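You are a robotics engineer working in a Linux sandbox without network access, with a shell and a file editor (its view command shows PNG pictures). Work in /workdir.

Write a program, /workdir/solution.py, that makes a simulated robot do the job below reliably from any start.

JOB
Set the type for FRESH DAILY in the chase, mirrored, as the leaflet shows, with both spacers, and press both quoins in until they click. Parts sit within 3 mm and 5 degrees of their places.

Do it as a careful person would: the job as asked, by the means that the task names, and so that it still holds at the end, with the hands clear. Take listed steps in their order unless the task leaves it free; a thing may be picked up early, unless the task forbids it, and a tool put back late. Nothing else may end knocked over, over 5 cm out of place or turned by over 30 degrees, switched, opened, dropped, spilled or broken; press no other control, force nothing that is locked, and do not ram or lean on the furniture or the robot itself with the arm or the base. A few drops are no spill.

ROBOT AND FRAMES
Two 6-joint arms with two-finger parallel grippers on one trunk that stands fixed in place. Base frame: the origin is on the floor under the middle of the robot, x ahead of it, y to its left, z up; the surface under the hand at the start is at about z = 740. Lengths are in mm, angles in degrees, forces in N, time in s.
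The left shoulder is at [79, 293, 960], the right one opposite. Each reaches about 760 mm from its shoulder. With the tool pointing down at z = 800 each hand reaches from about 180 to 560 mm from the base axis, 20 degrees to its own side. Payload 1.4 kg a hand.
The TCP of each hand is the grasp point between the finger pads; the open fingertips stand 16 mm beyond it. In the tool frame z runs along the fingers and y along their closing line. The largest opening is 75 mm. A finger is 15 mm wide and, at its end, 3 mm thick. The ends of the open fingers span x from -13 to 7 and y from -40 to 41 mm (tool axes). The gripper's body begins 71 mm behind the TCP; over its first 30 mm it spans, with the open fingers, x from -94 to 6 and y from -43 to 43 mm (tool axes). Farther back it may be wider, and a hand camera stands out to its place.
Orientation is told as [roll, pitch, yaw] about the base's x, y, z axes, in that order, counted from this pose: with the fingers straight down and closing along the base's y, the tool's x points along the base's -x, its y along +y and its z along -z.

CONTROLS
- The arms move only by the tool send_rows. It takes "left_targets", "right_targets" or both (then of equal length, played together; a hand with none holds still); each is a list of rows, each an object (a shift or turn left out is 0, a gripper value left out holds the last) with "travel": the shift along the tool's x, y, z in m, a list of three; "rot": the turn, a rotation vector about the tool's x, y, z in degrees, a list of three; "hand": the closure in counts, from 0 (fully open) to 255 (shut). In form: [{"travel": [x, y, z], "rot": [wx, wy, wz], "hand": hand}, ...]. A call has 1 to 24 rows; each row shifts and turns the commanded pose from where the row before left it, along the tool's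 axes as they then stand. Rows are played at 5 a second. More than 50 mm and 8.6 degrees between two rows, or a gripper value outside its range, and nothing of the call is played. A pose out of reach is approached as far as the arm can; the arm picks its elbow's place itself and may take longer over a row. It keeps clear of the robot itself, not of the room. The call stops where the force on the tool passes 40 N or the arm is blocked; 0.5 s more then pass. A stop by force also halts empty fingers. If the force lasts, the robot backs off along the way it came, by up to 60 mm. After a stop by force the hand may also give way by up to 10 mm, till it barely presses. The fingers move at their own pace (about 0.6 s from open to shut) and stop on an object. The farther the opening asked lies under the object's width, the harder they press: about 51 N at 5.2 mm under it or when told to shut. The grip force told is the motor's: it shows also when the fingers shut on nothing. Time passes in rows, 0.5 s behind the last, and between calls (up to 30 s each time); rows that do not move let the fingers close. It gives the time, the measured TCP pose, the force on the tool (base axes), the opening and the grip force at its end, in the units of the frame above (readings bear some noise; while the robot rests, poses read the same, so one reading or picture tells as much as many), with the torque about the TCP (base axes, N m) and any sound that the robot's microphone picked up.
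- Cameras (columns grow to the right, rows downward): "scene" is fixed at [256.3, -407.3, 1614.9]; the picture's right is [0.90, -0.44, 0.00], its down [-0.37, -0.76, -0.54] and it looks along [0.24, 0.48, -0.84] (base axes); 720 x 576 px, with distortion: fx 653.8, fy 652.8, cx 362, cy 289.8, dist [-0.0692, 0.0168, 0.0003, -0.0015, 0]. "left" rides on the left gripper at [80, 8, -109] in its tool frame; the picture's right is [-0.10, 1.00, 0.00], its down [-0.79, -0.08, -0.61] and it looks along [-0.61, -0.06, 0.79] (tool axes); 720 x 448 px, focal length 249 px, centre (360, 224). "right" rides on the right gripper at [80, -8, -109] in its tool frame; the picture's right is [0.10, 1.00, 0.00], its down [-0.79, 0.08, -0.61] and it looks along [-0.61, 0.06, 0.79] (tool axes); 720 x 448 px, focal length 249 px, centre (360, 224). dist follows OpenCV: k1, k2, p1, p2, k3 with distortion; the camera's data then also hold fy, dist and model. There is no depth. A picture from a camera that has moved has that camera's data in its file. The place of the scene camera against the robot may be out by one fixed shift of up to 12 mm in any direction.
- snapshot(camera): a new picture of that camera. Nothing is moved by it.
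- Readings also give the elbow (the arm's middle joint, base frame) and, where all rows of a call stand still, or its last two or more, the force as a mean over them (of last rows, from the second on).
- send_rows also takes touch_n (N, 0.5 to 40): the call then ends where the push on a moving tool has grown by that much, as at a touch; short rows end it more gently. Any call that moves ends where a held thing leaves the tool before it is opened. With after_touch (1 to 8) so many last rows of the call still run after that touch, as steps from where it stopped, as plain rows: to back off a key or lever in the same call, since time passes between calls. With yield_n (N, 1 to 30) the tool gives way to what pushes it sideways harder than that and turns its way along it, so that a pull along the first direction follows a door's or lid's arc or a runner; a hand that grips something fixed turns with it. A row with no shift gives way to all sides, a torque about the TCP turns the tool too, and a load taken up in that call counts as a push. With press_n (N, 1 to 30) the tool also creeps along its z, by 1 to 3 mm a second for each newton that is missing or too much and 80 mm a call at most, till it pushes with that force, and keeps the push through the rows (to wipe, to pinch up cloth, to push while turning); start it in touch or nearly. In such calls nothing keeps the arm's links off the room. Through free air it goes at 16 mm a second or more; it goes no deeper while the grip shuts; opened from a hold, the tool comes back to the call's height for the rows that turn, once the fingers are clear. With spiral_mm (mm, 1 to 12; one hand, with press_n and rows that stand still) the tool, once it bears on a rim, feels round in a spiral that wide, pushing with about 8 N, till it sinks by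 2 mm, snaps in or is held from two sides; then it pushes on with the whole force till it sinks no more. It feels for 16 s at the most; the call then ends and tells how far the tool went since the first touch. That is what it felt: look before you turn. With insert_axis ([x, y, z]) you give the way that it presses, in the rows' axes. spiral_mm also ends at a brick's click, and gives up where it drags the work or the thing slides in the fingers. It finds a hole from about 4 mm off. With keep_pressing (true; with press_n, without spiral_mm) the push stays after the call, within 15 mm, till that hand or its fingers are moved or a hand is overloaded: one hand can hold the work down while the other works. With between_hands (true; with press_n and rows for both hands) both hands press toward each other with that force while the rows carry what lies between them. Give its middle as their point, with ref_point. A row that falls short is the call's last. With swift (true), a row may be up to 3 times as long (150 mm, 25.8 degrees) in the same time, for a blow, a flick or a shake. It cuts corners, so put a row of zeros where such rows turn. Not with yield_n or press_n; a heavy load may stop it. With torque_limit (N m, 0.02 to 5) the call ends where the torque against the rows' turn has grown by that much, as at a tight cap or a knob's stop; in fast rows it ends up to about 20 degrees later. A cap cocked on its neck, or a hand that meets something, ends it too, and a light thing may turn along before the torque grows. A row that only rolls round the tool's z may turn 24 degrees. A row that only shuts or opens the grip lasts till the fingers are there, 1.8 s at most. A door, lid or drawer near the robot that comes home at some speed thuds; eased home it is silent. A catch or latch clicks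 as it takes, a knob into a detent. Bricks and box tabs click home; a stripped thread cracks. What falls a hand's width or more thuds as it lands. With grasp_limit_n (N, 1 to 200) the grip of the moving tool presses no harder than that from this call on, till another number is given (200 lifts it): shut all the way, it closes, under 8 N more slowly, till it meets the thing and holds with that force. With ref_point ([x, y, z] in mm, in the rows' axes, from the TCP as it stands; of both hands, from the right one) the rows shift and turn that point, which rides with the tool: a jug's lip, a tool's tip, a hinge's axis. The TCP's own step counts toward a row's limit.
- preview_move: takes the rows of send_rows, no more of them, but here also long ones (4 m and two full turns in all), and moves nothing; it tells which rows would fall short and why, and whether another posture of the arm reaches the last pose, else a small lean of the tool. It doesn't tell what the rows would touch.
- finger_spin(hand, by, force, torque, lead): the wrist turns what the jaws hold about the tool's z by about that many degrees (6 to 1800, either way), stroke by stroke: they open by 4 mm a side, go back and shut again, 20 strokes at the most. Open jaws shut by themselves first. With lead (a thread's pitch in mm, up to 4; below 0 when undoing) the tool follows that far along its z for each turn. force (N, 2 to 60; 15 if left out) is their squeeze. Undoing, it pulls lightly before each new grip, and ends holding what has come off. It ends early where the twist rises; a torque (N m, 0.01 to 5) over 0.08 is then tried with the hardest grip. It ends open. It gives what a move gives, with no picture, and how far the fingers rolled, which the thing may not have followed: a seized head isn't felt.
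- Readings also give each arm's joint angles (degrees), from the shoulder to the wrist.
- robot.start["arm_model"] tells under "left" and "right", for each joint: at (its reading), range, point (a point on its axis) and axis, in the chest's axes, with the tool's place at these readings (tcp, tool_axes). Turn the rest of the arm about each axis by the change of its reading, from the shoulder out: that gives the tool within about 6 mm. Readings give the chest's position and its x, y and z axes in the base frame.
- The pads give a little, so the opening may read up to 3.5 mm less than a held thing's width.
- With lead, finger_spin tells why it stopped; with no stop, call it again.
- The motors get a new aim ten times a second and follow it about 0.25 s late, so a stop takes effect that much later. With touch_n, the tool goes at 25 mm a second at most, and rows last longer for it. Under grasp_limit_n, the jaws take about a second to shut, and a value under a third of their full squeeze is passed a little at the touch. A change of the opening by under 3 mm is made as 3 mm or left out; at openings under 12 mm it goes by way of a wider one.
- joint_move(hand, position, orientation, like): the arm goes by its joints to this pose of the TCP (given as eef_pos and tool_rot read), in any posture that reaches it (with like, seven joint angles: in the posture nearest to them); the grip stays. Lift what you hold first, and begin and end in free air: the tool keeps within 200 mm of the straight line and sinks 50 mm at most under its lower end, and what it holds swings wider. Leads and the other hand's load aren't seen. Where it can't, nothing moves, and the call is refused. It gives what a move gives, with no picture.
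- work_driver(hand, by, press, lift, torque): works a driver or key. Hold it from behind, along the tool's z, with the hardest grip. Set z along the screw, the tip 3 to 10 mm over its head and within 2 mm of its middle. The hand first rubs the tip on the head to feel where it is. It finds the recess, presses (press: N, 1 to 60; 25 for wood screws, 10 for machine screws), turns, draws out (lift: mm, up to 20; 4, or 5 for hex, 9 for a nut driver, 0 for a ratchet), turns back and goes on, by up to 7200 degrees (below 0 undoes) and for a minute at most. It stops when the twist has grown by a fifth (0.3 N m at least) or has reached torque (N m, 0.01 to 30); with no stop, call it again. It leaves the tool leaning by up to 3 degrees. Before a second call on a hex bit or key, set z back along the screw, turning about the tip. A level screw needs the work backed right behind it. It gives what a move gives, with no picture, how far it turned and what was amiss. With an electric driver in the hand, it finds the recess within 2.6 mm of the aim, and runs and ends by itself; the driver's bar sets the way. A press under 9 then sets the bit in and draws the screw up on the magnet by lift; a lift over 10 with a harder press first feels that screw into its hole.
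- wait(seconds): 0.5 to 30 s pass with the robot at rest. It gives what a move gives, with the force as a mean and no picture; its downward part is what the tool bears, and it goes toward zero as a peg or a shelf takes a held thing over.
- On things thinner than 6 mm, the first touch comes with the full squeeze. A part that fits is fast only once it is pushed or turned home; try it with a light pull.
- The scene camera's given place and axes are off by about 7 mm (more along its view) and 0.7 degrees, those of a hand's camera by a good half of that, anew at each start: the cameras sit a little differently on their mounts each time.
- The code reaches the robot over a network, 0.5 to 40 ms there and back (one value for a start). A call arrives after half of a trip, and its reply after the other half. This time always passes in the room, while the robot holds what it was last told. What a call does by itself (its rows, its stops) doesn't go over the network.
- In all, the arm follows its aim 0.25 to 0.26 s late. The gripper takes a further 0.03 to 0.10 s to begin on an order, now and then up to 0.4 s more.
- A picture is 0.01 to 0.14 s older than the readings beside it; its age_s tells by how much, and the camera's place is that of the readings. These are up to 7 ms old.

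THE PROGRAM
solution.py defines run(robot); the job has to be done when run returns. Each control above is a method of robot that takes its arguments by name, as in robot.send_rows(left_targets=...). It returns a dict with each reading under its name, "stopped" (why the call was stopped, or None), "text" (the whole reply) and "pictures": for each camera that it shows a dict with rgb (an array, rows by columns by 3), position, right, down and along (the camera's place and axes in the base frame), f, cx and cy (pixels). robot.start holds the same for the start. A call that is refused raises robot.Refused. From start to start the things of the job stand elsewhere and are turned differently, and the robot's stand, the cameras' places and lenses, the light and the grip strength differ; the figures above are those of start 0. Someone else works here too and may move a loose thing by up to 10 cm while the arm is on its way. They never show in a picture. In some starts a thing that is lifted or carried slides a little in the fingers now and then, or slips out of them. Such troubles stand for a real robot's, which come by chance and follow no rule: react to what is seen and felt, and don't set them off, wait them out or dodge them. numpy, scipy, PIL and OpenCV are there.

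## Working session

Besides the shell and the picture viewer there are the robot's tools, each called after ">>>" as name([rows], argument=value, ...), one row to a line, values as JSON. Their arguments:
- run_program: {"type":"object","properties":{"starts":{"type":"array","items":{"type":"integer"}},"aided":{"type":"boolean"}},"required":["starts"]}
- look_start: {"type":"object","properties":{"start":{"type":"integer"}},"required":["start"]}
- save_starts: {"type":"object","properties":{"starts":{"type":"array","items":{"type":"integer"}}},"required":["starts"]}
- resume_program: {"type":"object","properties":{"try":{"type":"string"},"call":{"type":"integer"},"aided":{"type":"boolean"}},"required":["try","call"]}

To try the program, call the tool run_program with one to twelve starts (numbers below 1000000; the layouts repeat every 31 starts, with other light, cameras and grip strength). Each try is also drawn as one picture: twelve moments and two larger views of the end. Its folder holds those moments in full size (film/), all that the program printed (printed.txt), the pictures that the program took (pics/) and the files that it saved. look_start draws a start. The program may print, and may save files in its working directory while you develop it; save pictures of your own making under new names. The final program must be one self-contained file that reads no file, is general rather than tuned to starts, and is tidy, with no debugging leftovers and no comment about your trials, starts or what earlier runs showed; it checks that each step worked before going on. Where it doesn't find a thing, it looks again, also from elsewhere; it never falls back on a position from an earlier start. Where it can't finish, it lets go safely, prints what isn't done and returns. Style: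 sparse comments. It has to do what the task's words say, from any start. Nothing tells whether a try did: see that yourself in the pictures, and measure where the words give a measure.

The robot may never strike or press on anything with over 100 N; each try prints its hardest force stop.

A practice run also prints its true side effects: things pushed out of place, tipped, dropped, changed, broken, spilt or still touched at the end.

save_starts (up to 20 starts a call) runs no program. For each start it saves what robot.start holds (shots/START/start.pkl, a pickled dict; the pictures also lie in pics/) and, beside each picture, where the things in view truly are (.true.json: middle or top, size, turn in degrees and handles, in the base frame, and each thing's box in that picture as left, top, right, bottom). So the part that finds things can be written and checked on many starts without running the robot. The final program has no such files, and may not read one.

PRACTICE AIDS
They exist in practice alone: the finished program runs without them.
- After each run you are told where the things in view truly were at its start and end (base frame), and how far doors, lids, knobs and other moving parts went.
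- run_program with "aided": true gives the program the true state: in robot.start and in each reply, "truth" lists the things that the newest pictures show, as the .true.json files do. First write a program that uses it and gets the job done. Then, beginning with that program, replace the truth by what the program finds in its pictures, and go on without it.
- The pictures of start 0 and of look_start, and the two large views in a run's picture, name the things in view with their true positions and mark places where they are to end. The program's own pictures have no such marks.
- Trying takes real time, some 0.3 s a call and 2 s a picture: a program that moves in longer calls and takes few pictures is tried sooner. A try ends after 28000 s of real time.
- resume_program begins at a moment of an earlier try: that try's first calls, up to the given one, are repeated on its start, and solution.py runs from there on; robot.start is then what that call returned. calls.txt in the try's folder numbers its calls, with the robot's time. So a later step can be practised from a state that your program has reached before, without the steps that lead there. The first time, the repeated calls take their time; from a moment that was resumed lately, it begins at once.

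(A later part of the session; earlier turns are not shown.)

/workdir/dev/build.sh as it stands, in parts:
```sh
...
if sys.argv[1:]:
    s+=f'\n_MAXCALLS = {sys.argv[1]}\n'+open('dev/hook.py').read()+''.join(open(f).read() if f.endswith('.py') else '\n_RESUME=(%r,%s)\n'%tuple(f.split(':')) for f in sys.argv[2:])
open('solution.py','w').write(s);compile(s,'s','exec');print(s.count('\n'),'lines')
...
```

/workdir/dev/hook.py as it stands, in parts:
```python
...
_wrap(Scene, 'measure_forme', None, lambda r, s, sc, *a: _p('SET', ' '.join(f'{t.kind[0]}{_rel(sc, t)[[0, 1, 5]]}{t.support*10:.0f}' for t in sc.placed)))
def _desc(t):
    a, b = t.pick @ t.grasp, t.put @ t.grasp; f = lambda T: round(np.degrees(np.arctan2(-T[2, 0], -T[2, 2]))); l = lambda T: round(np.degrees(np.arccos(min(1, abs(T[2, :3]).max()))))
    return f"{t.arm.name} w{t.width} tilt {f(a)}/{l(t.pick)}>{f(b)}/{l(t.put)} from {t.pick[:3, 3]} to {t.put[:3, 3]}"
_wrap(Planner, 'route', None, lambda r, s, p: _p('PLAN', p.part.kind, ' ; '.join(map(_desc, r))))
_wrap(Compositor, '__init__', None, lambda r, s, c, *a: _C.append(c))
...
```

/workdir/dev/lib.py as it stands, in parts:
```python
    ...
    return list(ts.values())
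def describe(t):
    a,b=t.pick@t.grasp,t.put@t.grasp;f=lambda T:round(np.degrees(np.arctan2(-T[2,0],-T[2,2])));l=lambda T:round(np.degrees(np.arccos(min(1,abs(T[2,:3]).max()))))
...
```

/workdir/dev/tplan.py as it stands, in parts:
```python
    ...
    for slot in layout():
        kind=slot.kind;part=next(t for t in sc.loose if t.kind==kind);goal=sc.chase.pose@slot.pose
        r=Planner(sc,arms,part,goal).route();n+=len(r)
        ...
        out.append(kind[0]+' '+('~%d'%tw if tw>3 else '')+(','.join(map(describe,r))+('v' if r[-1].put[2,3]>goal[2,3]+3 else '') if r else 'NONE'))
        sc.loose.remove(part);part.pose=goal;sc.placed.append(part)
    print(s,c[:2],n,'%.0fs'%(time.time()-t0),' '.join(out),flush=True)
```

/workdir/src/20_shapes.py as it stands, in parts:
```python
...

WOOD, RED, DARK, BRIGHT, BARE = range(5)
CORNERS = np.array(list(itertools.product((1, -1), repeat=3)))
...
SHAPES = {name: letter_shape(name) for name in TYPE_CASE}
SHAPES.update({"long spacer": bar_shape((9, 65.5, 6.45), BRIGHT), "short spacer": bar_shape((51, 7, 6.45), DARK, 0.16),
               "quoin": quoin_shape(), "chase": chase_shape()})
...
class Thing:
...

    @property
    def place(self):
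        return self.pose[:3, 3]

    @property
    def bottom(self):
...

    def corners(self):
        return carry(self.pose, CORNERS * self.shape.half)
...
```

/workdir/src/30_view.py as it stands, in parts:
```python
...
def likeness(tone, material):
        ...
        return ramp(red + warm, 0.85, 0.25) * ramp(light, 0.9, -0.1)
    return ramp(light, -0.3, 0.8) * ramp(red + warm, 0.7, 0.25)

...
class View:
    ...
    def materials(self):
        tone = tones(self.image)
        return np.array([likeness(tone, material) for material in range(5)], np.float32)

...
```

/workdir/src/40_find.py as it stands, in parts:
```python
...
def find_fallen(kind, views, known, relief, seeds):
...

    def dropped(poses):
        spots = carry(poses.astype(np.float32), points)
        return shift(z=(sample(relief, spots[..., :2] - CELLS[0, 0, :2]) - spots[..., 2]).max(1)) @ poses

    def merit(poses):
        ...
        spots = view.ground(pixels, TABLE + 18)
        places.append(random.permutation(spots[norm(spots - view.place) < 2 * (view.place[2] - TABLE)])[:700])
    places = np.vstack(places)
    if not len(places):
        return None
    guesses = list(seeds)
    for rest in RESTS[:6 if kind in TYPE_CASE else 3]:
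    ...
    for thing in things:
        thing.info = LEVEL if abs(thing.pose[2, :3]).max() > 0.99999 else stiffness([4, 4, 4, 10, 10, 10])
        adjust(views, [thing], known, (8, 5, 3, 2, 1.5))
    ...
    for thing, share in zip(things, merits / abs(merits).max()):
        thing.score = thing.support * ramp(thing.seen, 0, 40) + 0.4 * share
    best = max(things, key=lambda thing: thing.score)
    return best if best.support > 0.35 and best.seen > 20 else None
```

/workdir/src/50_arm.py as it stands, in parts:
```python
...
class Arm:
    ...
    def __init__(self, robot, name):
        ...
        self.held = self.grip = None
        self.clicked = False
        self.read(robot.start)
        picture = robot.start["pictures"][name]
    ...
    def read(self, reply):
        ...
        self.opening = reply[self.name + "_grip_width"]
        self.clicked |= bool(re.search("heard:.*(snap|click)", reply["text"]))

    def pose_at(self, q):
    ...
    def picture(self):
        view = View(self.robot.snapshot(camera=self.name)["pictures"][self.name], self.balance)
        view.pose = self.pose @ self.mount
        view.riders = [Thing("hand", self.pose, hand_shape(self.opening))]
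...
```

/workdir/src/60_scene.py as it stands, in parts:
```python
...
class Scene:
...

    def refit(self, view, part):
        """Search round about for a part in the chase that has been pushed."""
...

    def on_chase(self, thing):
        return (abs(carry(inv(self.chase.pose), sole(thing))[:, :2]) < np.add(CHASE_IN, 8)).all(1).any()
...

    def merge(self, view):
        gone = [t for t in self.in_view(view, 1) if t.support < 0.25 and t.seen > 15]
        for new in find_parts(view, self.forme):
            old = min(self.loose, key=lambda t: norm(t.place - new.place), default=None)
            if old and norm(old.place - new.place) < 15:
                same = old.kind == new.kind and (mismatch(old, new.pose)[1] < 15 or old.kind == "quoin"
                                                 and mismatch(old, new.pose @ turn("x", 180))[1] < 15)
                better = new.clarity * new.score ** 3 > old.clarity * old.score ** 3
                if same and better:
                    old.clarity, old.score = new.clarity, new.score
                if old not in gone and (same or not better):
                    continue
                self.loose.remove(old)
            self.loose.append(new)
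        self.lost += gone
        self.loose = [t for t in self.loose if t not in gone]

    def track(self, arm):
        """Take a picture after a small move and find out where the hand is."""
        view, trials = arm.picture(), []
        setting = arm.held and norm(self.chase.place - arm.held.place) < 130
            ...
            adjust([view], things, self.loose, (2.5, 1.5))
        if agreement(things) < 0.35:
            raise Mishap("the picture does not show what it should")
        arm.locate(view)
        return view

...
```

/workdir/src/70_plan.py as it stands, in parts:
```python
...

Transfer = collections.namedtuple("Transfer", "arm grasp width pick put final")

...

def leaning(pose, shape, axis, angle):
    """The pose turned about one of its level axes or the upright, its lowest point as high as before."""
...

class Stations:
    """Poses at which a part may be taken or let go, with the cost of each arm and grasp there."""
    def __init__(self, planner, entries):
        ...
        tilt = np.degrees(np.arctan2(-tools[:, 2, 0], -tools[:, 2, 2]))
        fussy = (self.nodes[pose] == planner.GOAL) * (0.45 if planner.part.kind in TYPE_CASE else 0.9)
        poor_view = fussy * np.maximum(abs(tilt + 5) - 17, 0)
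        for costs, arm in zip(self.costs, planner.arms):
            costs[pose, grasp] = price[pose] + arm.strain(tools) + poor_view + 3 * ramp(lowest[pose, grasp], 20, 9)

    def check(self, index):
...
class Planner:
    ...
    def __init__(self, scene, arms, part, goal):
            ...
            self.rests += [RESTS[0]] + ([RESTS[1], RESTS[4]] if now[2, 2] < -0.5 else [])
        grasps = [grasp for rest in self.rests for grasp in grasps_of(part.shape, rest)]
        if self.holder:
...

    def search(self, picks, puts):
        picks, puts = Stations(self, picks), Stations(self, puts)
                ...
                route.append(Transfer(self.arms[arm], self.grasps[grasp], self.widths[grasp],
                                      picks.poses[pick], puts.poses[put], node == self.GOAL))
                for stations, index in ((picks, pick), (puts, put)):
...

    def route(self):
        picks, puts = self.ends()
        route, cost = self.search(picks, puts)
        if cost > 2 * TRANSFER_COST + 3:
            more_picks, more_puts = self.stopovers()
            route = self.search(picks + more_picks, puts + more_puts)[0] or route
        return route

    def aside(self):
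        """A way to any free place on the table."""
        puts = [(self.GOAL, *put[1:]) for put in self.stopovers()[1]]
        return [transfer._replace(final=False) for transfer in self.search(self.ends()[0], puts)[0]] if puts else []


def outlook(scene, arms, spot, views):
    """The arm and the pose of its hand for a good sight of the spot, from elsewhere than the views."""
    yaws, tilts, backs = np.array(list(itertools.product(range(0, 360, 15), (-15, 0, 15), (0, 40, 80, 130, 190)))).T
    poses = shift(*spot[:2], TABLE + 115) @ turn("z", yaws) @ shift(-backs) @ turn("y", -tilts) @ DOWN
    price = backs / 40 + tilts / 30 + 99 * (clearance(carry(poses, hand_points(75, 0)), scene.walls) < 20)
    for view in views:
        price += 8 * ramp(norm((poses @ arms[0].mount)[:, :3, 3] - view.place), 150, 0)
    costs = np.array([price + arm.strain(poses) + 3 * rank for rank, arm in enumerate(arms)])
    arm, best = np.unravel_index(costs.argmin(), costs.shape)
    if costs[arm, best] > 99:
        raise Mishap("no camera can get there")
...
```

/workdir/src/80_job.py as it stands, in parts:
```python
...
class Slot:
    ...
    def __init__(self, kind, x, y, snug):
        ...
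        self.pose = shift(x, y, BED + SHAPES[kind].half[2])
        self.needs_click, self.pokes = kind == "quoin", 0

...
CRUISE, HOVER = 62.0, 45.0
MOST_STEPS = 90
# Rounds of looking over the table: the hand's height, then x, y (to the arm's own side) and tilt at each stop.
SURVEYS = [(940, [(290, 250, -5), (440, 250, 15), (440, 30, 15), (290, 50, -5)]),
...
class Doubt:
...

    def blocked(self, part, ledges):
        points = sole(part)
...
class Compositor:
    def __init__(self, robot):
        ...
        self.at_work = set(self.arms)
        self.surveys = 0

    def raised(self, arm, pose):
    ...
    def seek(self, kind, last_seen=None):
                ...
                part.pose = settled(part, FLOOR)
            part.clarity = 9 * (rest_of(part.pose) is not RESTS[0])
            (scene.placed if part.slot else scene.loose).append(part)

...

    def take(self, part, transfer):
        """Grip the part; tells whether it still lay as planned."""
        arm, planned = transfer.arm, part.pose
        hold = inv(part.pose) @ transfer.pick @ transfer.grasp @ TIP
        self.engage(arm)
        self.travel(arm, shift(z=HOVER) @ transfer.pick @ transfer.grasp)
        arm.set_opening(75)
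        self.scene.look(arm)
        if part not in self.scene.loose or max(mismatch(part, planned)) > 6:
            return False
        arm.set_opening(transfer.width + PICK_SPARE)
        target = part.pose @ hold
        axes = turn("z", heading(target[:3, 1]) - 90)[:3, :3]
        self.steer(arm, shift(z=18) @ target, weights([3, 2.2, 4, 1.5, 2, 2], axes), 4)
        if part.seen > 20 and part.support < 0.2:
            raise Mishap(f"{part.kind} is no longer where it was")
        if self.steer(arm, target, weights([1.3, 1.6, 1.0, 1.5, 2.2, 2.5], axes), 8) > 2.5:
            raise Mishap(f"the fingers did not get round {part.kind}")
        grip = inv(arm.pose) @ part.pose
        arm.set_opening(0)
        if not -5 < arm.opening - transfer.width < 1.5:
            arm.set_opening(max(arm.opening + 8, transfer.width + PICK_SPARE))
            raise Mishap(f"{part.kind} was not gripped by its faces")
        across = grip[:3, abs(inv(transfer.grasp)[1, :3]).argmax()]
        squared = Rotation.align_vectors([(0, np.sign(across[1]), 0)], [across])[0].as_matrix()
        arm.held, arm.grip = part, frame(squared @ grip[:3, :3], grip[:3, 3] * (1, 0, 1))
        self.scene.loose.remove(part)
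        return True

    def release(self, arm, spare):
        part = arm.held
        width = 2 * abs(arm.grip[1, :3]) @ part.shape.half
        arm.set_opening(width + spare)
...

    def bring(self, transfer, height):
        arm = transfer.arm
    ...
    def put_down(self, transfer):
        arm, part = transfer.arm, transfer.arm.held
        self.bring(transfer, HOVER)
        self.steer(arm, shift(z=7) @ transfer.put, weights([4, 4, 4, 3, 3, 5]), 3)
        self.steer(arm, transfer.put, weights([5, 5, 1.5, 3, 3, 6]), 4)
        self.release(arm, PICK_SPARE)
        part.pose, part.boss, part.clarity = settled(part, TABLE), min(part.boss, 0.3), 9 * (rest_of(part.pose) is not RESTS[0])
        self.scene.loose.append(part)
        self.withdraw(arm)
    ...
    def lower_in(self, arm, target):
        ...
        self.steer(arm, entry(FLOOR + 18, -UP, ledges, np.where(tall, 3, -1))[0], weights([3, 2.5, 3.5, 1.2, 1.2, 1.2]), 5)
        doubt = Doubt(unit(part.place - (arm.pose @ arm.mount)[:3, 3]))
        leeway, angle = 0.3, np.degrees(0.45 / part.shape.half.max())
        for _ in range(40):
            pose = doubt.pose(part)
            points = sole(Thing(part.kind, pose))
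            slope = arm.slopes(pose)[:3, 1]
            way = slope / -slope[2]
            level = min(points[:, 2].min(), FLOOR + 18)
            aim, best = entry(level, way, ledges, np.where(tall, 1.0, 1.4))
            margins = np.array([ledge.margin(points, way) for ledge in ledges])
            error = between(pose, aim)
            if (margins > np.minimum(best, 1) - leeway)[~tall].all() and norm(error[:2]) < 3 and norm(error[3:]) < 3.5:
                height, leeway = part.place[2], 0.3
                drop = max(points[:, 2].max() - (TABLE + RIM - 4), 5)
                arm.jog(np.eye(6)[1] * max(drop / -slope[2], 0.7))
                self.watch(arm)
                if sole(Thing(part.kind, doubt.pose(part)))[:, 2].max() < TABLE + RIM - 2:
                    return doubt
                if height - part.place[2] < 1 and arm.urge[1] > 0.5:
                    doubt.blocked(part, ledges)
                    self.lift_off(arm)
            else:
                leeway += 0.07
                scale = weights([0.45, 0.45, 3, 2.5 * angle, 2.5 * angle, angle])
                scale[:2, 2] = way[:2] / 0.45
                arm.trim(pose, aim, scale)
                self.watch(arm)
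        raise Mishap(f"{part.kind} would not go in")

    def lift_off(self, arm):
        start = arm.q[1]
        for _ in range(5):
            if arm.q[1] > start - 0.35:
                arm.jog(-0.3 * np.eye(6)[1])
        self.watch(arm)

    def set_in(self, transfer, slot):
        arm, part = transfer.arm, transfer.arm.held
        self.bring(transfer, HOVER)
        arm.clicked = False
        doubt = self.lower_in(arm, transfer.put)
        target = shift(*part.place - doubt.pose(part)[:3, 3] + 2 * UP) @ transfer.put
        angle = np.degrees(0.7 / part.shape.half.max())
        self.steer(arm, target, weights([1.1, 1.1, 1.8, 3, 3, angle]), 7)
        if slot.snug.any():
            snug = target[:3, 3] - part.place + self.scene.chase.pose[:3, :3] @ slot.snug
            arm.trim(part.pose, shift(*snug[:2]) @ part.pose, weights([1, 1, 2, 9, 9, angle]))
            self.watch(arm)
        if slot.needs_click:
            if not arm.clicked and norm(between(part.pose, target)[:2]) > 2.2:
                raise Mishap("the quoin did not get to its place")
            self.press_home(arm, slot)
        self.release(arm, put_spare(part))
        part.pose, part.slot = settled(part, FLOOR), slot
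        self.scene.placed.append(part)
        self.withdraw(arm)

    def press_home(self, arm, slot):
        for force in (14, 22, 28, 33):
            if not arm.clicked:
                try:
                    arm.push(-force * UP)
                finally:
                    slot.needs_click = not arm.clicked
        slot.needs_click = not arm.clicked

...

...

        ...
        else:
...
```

```bash
cd /workdir; python3 - <<'E'
import sys;sys.path.insert(0,'dev')
from sub import *
# ---- brass
sub(20,"WOOD, RED, DARK, BRIGHT, BARE = range(5)","MATERIALS = WOOD, RED, DARK, BRIGHT, BRASS, BARE = range(6)")
sub(20,"bar_shape((9, 65.5, 6.45), BRIGHT)","bar_shape((9, 65.5, 6.45), BRASS)")
sub(30,"for material in range(5)]","for material in MATERIALS]")
sub(30,'''    return ramp(light, -0.3, 0.8)''','''    if material == BRASS:
        return ramp(warm - red, 0, 0.33) * ramp(red + warm, 0.75, 0.35) * ramp(light, -1, 0.4)
    return ramp(light, -0.3, 0.8)''')
# ---- fallen parts
sub(40,'''        places.append(random.permutation(spots[norm(spots - view.place) < 2 * (view.place[2] - TABLE)])[:700])
    places = np.vstack(places)
    if not len(places):
        return None
''','''        spots = random.permutation(spots[norm(spots - view.place) < 2 * (view.place[2] - TABLE)])[:30000]
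        if len(spots):
            places.append(spots[height(spots) < TABLE + 50][:700])
    places = np.vstack(places)
''')
sub(40,'''    def dropped(poses):
        spots = carry(poses.astype(np.float32), points)
        return shift(z=(sample(relief, spots[..., :2] - CELLS[0, 0, :2]) - spots[..., 2]).max(1)) @ poses
''','''    def height(spots):
        return sample(relief, spots[..., :2] - CELLS[0, 0, :2])

    def dropped(poses):
        spots = carry(poses.astype(np.float32), points)
        return shift(z=(height(spots) - spots[..., 2]).max(1)) @ poses
''')
sub(40,"thing.info = LEVEL if abs(thing.pose[2, :3]).max() > 0.99999 else","thing.info = LEVEL if thing.flat else")
sub(40,"+ 0.4 * share\n","+ 0.4 * share + 0.06 * thing.flat\n        thing.clarity = max(view.sharpness(thing.place) for view in views)\n")
sub(20,'''    def corners(self):''','''    @property
    def flat(self):
        return abs(self.pose[2, :3]).max() > 0.9999

    def corners(self):''')
between(60,"    def refit(","    def on_chase",'''    def overlap(self, part):
        """How far a part cuts into the others beyond what measuring explains. The long spacer gives way to all."""
        others = [t for t in self.forme if t is not part and t.kind != "long spacer"]
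        return max(0, -1 - clearance(sole(part) + 5 * UP, others))

    def refit(self, view, part, before):
        """Search round about for a part in the chase that may have been pushed."""
        home, offsets, fits = self.chase.pose @ part.slot.pose, (0, -6, 6, -12, 12), []
        if part.kind == "long spacer":
            guesses = [home @ shift(x) @ turn("z", 0.8 * yaw) for x in offsets for yaw in offsets]
        else:
            guesses = [home @ shift(x, y) for x in offsets[:3] for y in offsets if part.kind != "short spacer"]
        for part.pose, part.info in [(before, None), (home, None), *((pose, LEVEL) for pose in (part.pose, *guesses))]:
            adjust([view], [part], [t for t in self.things if t is not part], (1.5,) if part.info is None else (8, 4, 2.5, 1.5))
            surprise = 0.1 * ramp(max(mismatch(part, before)), 1, 4) + 0.12 * self.overlap(part)
            fits.append((agreement([part]) - surprise, part.pose, part.support, part.seen))
        _, part.pose, part.support, part.seen = max(fits, key=lambda fit: fit[0])

    def measure_forme(self, view):
        """Find where the parts in the chase now lie; one that is not found lying flat counts as lost."""
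        before = {part: part.pose for part in self.placed}
        for part in self.placed:
            part.info = stiffness([1.5, 1.5, 0.02, 0.02, 0.02, 2])
        view.info = stiffness([2, 2, 2, 1, 1, 1])
        adjust([view], self.forme, self.loose)
        for part in sorted(self.placed, key=lambda t: t.kind == "long spacer"):
            if part.seen > 12 and part.support < 0.5 or self.overlap(part):
                self.refit(view, part, before[part])
            hemmed_in = part.kind == "short spacer" and len(self.placed) > 2
            if part.seen > 25 and part.support < 0.3 and not hemmed_in:
                self.placed.remove(part)
                self.lost.append(part)

    def relief(self, things):
        """The height of whatever lies on the table, by the millimetre; very high where there is no table."""
        heights = np.full(int(CELL) * np.array(CELLS.shape[1::-1]), TABLE + 300, np.float32)
        table = CELLS[cv2.morphologyEx(np.uint8(self.bare), cv2.MORPH_OPEN, np.ones((3, 3))) > 0]
        bed = carry(self.chase.pose, CORNERS * (*CHASE_IN, BED))
        for points in [table, self.chase.corners(), bed] + [t.corners() for t in things + self.walls if t is not self.chase]:
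            paint(heights, points[:, :2] - CELLS[0, 0, :2], points[:, 2].max())
        return cv2.erode(heights, np.ones((5, 5)))

''')
between(60,"    def merge(","    def track",'''    def merge(self, view):
        """Add the parts that are new or are read better now, and strike out those that have gone."""
        gone = [t for t in self.in_view(view, 1) if t.support < 0.25 and t.seen > 15]
        for new in find_parts(view, self.forme):
            old = min(self.loose, key=lambda t: norm(t.place - new.place), default=None)
            if old and norm(old.place - new.place) < 15:
                same = old.kind == new.kind and (mismatch(old, new.pose)[1] < 15 or old.kind == "quoin"
                                                 and mismatch(old, new.pose @ turn("x", 180))[1] < 15)
                tipped = not old.flat or old.kind in TYPE_CASE and old.pose[2, 2] < 0.5
                better = new.clarity * new.score ** 3 > old.clarity * old.score ** 3 and not tipped
                if same and better:
                    old.clarity, old.score = new.clarity, new.score
                if old not in gone and (same or not better):
                    continue
                self.loose.remove(old)
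            self.loose.append(new)
        self.lost += gone
        self.loose = [t for t in self.loose if t not in gone]

''')
sub(60,'''        if agreement(things) < 0.35:
            raise Mishap("the picture does not show what it should")
        arm.locate(view)
''','''        if agreement(things) > 0.35:
            arm.locate(view)
        elif arm.held and not setting:
            view.pose = arm.pose @ arm.mount
        else:
            raise Mishap("the picture does not show what it should")
''')
# ---- sounds
sub(50,"        self.clicked = False\n","        self.clicks = 0\n")
sub(50,'''        self.clicked |= bool(re.search("heard:.*(snap|click)", reply["text"]))
''','''        self.listen(reply)

    def listen(self, reply):
        """Count the quoins that are heard to click home, less those that are heard to spring out."""
        sounds = " ".join(re.findall("heard:(.*)", reply["text"]))
        self.clicks += len(re.findall("snap|click", sounds)) - sounds.count("pop")
''')
sub(50,'''        view = View(self.robot.snapshot(camera=self.name)["pictures"][self.name], self.balance)
''','''        reply = self.robot.snapshot(camera=self.name)
        self.listen(reply)
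        view = View(reply["pictures"][self.name], self.balance)
''')
# ---- planner
sub(70,'"arm grasp width pick put final")','"arm grasp width spare put final")')
between(70,"def leaning(","class Stations",'''def skewed(grasp, width, cost):
    """Grasps that are not square to the faces, which will do for a move across the table."""
    for axis, angle in itertools.product("xz", (-18, -9, 9, 18)):
        yield grasp @ TIP @ turn(axis, angle) @ inv(TIP), width + abs(angle) // 4, cost + abs(angle) / 3


def leanings(pose, shape, angles):
    """The pose, and the same leant over by these angles with its lowest point as high, each with a cost."""
    yield pose, 0.0
    rest = rest_of(pose)
    for axis, angle, sign in itertools.product("xy", angles, (1, -1)):
        leant = pose @ inv(rest) @ turn(axis, sign * angle) @ rest
        yield shift(z=(abs(leant[2, :3]) - abs(pose[2, :3])) @ shape.half) @ leant, (angle / 9) ** 2


''')
sub(70,'''        fussy = (self.nodes[pose] == planner.GOAL) * (0.45 if planner.part.kind in TYPE_CASE else 0.9)
        poor_view = fussy * np.maximum(abs(tilt + 5) - 17, 0)
        for costs, arm in zip(self.costs, planner.arms):
            costs[pose, grasp] = price[pose] + arm.strain(tools) + poor_view + 3 * ramp(lowest[pose, grasp], 20, 9)
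''','''        poor_view = (0.45 if planner.part.kind in TYPE_CASE else 0.9) * np.maximum(abs(tilt + 5) - 17, 0)
        square = abs(planner.grasps[grasp, :3, 1]).max(1) > 0.995
        setting = np.where(self.spare[pose] == put_spare(planner.part), np.where(square, poor_view, np.inf), 0)
        for costs, arm in zip(self.costs, planner.arms):
            costs[pose, grasp] = price[pose] + arm.strain(tools) + setting + 3 * ramp(lowest[pose, grasp], 20, 9)
''')
between(70,"        grasps = [grasp for rest","    def search(",'''
    def choose_among(self, grasps):
        if self.holder:
            grasps = grasps + [(inv(self.holder.grip), round(self.holder.opening + 1.2), 0)]
        self.grasps, self.widths, prices = map(np.array, zip(*grasps))
        self.prices = np.tile(prices, (len(self.arms), 1))
        for failed in self.part.failures:
            alike = np.einsum("gij,ij->g", self.grasps[:, :3, :3], failed.grasp[:3, :3])
            self.prices[self.arms.index(failed.arm)] += 4 * ramp(alike, 2.7, 3)

    def on_table(self, rests, leans):
        """Picks and puts at free places, each pose with a node of its own."""
        place, shape = self.part.place, self.part.shape
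        anchors = [place, *np.array([(400, 0), (300, 0), (450, 130), (450, -130), (380, 280), (380, -280)])]
        poses = [shift(*spot + abs(rest[2, :3]) @ shape.half * UP) @ turn("z", yaw) @ rest
                 for spot in self.scene.free_spots(self.part, anchors) for yaw in range(0, 360, 30) for rest in rests]
        picks = [(node, pose, 0, PICK_SPARE) for node, pose in enumerate(poses, 2)]
        puts = [(node, leant, price + norm(pose[:3, 3] - place) / 500, PICK_SPARE) for node, pose in enumerate(poses, 2)
                for leant, price in leanings(pose, shape, leans)]
        return picks, puts

''')
sub(70,"picks.poses[pick], puts.poses[put]","picks.spare[pick], puts.poses[put]")
between(70,"    def route(self):","def outlook",'''    def route(self):
        part = self.part
        self.choose_among([grasp for rest in self.rests for grasp in grasps_of(part.shape, rest)])
        picks = [(self.START, part.pose, 0, PICK_SPARE)]
        puts = [(self.GOAL, shift(z=drop) @ self.goal @ S, 0.3 * drop, put_spare(part))
                for S in part.shape.symmetries for drop in DROPS[:1 if part.kind == "quoin" else None]]
        route, cost = self.search(picks, puts)
        if cost > 2 * TRANSFER_COST + 3:
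            more_picks, more_puts = self.on_table(self.rests, [12] * (len(self.rests) > 1))
            route = self.search(picks + more_picks, puts + more_puts)[0] or route
        return route

    def aside(self):
        """A way to any free place on the table, if need be with a poor grasp or a tumble."""
        grasps = list(grasps_of(self.part.shape, self.rests[0]))
        self.choose_among([] if self.holder else grasps + [skew for grasp in grasps for skew in skewed(*grasp)])
        picks = [(self.START, self.part.pose, PICK_SPARE - spare, spare) for spare in (PICK_SPARE, 7)]
        puts = (self.on_table(RESTS, (12, 24, 36)) if self.holder else self.on_table(self.rests[:1], ()))[1]
        puts = [(self.GOAL, pose, price + 8 * (rest_of(pose) is not self.rests[0]) + 9 * (norm(pose[:3, 3] - self.part.place) < 30), spare)
                for _, pose, price, spare in puts]
        return [transfer._replace(final=False) for transfer in self.search(picks, puts)[0]] if puts else []


''')
# ---- job
sub(80,'self.needs_click, self.pokes = kind == "quoin", 0','self.pokes = self.presses = 0')
sub(80,"        self.surveys = 0\n","        self.surveys, self.locked = 0, []\n\n    @property\n    def clicks(self):\n        return sum(arm.clicks for arm in self.arms)\n")
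sub(80,"            part.clarity = 9 * (rest_of(part.pose) is not RESTS[0])\n","")
between(80,"    def take(self","    def bring(",'''    def take(self, part, transfer):
        """Grip the part; tells whether it still lay as planned."""
        arm, planned = transfer.arm, part.pose
        self.engage(arm)
        self.travel(arm, shift(z=HOVER) @ part.pose @ transfer.grasp)
        self.scene.look(arm)
        if part not in self.scene.loose or max(mismatch(part, planned)) > 6:
            return False
        arm.set_opening(transfer.width + transfer.spare)
        target = part.pose @ transfer.grasp @ TIP
        axes = turn("z", heading(target[:3, 1]) - 90)[:3, :3]
        self.steer(arm, shift(z=18) @ target, weights([3, transfer.spare / 6.4, 4, 1.5, 2, 2], axes), 4)
        if part.seen > 20 and part.support < 0.2:
            raise Mishap(f"{part.kind} is no longer where it was")
        if self.steer(arm, target, weights([1.3, 1.6, 1.1, 1.5, 2.2, 2.5], axes), 8) > 2.5:
            raise Mishap(f"the fingers did not get round {part.kind}")
        grip = inv(arm.pose) @ part.pose
        arm.set_opening(0)
        if not -6 < arm.opening - transfer.width < 1.5 + 3 * (not transfer.final):
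            arm.set_opening(max(arm.opening + 8, transfer.width + transfer.spare))
            raise Mishap(f"{part.kind} was not gripped by its faces")
        squared = Rotation.align_vectors([(0, 1, 0)], [(grip @ transfer.grasp)[:3, 1]])[0].as_matrix()
        arm.held, arm.grip = part, frame(squared @ grip[:3, :3], grip[:3, 3])
        arm.grip[1, 3] = inv(transfer.grasp)[1, 3]
        self.scene.loose.remove(part)
        return True

    def release(self, arm, spare):
        arm.set_opening(arm.opening + 1.2 + spare)
        arm.held = None

''')
sub(80,'''        self.bring(transfer, HOVER)
        self.steer(arm, shift(z=7)''','''        if rest_of(part.pose) is not rest_of(transfer.put):
            part.boss, part.clarity = min(part.boss, 0.3), 0.0
        self.bring(transfer, HOVER)
        self.steer(arm, shift(z=7)''')
sub(80,"        part.pose, part.boss, part.clarity = settled(part, TABLE), min(part.boss, 0.3), 9 * (rest_of(part.pose) is not RESTS[0])\n","        part.pose = settled(part, TABLE)\n")
between(80,"        doubt = Doubt(unit(","    def lift_off",'''        doubt = Doubt(unit(part.place - (arm.pose @ arm.mount)[:3, 3]))
        leeway, angle = 0.3, np.degrees(0.45 / part.shape.half.max())
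        for _ in range(40):
            pose = doubt.pose(part)
            points = sole(Thing(part.kind, pose))
            slope = arm.slopes(pose)[:3, 1]
            way, level = slope / -slope[2], points[:, 2].max()
            aim, best = entry(min(level - 0.5, FLOOR + 18), way, ledges, np.where(tall, 1.0, 1.4))
            clear = [ledge.top > level + 1.5 or ledge.margin(points, way) > min(most, 1) - leeway for ledge, most in zip(ledges, best)]
            error = between(pose, aim)
            if all(clear) and norm(error[:2]) < 3 + leeway and norm(error[3:]) < 3.5:
                leeway = 0.3
                sank = self.plunge(arm, max(level - (TABLE + RIM - 4), 5) / -slope[2])
                if sank and doubt.level(part) < TABLE + RIM - 2:
                    seat = shift(*part.place - doubt.pose(part)[:3, 3]) @ at(min(Thing(part.kind, target).bottom + 2, FLOOR + 6))
                    self.steer(arm, seat, weights([1.1, 1.1, 1.8, 3, 3, 1.6 * angle]), 6)
                    if sole(part)[:, 2].max() < Thing(part.kind, seat).bottom + 4.5:
                        return seat
                    sank = False
                if not sank:
                    doubt.blocked(part, ledges)
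                    self.lift_off(arm)
            elif abs(arm.urge).max() > 0.9:
                self.lift_off(arm)
            else:
                leeway += 0.07
                scale = weights([0.45, 0.45, 3, 2.5 * angle, 2.5 * angle, angle])
                scale[:2, 2] = way[:2] / 0.45
                arm.trim(pose, aim, scale)
                self.watch(arm)
        raise Mishap(f"{part.kind} would not go in")

    def plunge(self, arm, angle):
        """Lower the held part by the shoulder; tells whether all of it went down."""
        level = sole(arm.held)[:, 2].max()
        for change in (max(angle, 0.7), 0.8):
            arm.jog(change * SHOULDER)
            self.watch(arm)
            if sole(arm.held)[:, 2].max() < level - 1:
                return True
        return False

''')
between(80,"    def lift_off","    def poke(",'''    def lift_off(self, arm):
        start = arm.q[1]
        for _ in range(5):
            if arm.q[1] > start - 0.35:
                arm.jog(-0.3 * SHOULDER)
        arm.urge = np.zeros(6)
        self.watch(arm)

    def set_in(self, transfer, slot):
        arm, part = transfer.arm, transfer.arm.held
        self.bring(transfer, HOVER)
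        seat = self.lower_in(arm, transfer.put)
        if slot.snug.any():
            snug = seat[:3, 3] - part.place + self.scene.chase.pose[:3, :3] @ slot.snug
            arm.trim(part.pose, shift(*snug[:2]) @ part.pose, weights([1, 1, 2, 9, 9, 40 / part.shape.half.max()]))
            self.watch(arm)
        if part.kind == "quoin":
            clicks = sum(t.kind == "quoin" for t in self.scene.placed) + 1
            if self.clicks < clicks and norm(between(part.pose, seat)[:2]) > 2.2:
                raise Mishap("the quoin did not get to its place")
            self.press_home(arm, part, clicks)
        self.release(arm, put_spare(part))
        part.pose, part.slot, slot.presses = settled(part, FLOOR), slot, 0
        self.scene.placed.append(part)
        self.withdraw(arm)

    def press_home(self, arm, quoin, clicks):
        """Press harder and harder until so many clicks have been heard."""
        for force in (16, 23, 29, 34):
            if self.clicks < clicks:
                arm.push(-force * UP)
        if self.clicks >= clicks:
            self.locked.append(quoin)

''')
sub(80,'''    def blocked(self, part, ledges):''','''    def level(self, part):
        return sole(Thing(part.kind, self.pose(part)))[:, 2].max()

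    def blocked(self, part, ledges):''')
sub(80,"MOST_STEPS = 90\n","SHOULDER = np.eye(6)[1]\nMOST_STEPS, MOST_MISHAPS_IN_A_ROW = 120, 8\n")
between(80,"    def press_again","    def unseat",'''    def press_again(self, quoins):
        """Press a quoin that may be loose with the fingertips; one that is off its place or will not click is set afresh."""
        if self.clicks < len(self.locked):
            self.locked = []
        offs = {quoin: max(mismatch(quoin, self.home(quoin.slot))) for quoin in quoins if quoin not in self.locked}
        quoin = max(offs, key=lambda quoin: offs[quoin] - 2 * quoin.slot.presses)
        if offs[quoin] > 2.5 or quoin.slot.presses:
            self.unseat(quoin)
        else:
            quoin.slot.presses += 1
            arm = self.poke(quoin.place + 15 * UP, [])
            self.press_home(arm, quoin, self.clicks + 1)
            self.withdraw(arm)

''')
sub(80,'''        slot = next((s for s in self.slots if s.needs_click or not self.part_in(s)), None)
''','''        slot = next((s for s in self.slots if not self.part_in(s)), None)
        quoins = [t for t in scene.placed if t.kind == "quoin"]
''')
sub(80,'''        elif not slot:
''','''        elif self.clicks < len(quoins):
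            self.press_again(quoins)
        elif not slot:
''')
sub(80,'''        elif self.part_in(slot):
            self.press_again(slot)
''','')
sub(80,"key=lambda t: t.score, default=None)\n        room","key=lambda t: t.score + t.pose[2, 2], default=None)\n        room")
between(80,"    def work(self):","    def finish",'''    def work(self):
        mishaps = 0
        for _ in range(MOST_STEPS):
            try:
                if mishaps:
                    self.recover()
                if mishaps > MOST_MISHAPS_IN_A_ROW or self.step():
                    break
                mishaps = 0
            except Mishap as mishap:
                print(f"Trying again: {mishap}")
                mishaps += 1
        self.finish()

''')
sub('dev/hook.py',"def _desc(t):\n    a, b = t.pick @ t.grasp,","def _desc(t, pick):\n    a, b = pick @ t.grasp,")
s=open('dev/hook.py').read().replace("t.pick","pick").replace("map(_desc, r)","map(_desc, r, [p.part.pose] + [levelled(t.put) for t in r])");open('dev/hook.py','w').write(s)
s=open('dev/lib.py').read().replace("def describe(t):","def describe(t,pick):").replace("t.pick","pick");open('dev/lib.py','w').write(s)
between('dev/tplan.py',"        kind=slot.kind","        sc.loose.remove",'''        kind=slot.kind;part=next((t for t in sc.loose if t.kind==kind),None);goal=sc.chase.pose@slot.pose;pre=''
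        if not part: continue
        r=Planner(sc,arms,part,goal).route();n+=len(r)
        if not r:
            r=Planner(sc,arms,part,goal).aside()
            if r: pre='ASIDE'+describe(r[0],part.pose)+',';part.pose=r[0].put;r=Planner(sc,arms,part,goal).route()
        out.append(kind[0]+' '+pre+(','.join(map(describe,r,[part.pose]+[levelled(t.put) for t in r]))+('v%d'%round(r[-1].put[2,3]-goal[2,3]) if r[-1].put[2,3]>goal[2,3]+3 else '') if r else 'NONE'))
''')
E
(timeout 560 python3 dev/tplan.py $(seq 0 15) > /tmp/p1.txt & timeout 560 python3 dev/tplan.py $(seq 16 30) > /tmp/p2.txt; wait); cat /tmp/p1.txt /tmp/p2.txt | grep -o "^[0-9]* \|. [^ ]*\(NONE\|ASIDE\)[^ ]*\| l [^ ]*" | tr '\n' ' '; cat /tmp/p1.txt /tmp/p2.txt | grep -o "v[0-9]" | sort | uniq -c
```

```text
0   l r18:-20 1   l r18:48 2   l r18:34,l18:-20 3   l ASIDEr18:0,NONE 4   l l18:10 5   l r18:-20 6   l r18:0,r18:48 7   l l18:10 8   l r18:-10 9   l r18:10 10   l r18:-20 11   l r18:-20 q ASIDEr24:48,r24:27,r38:-30>48/12,r18:10 12   l l18:10 13   l r18:34 14   l r18:-20 15   l r18:0 16   l r18:-20 17   l l18:10 18   l l18:10 19   l r18:0 20   l ASIDEr18:0,NONE q ASIDEr40:41,r38:41>-37/12,r18:27 21   l l18:10 22   l r18:0 23   l ASIDEr18:10,NONE 24   l ASIDEr18:0,NONE 25   l l18:0 26   l ASIDEl18:10,NONE 27   l r18:-20 28   l r18:0 29   l r18:48 30   l r18:0       2 v4
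     97 v6
```

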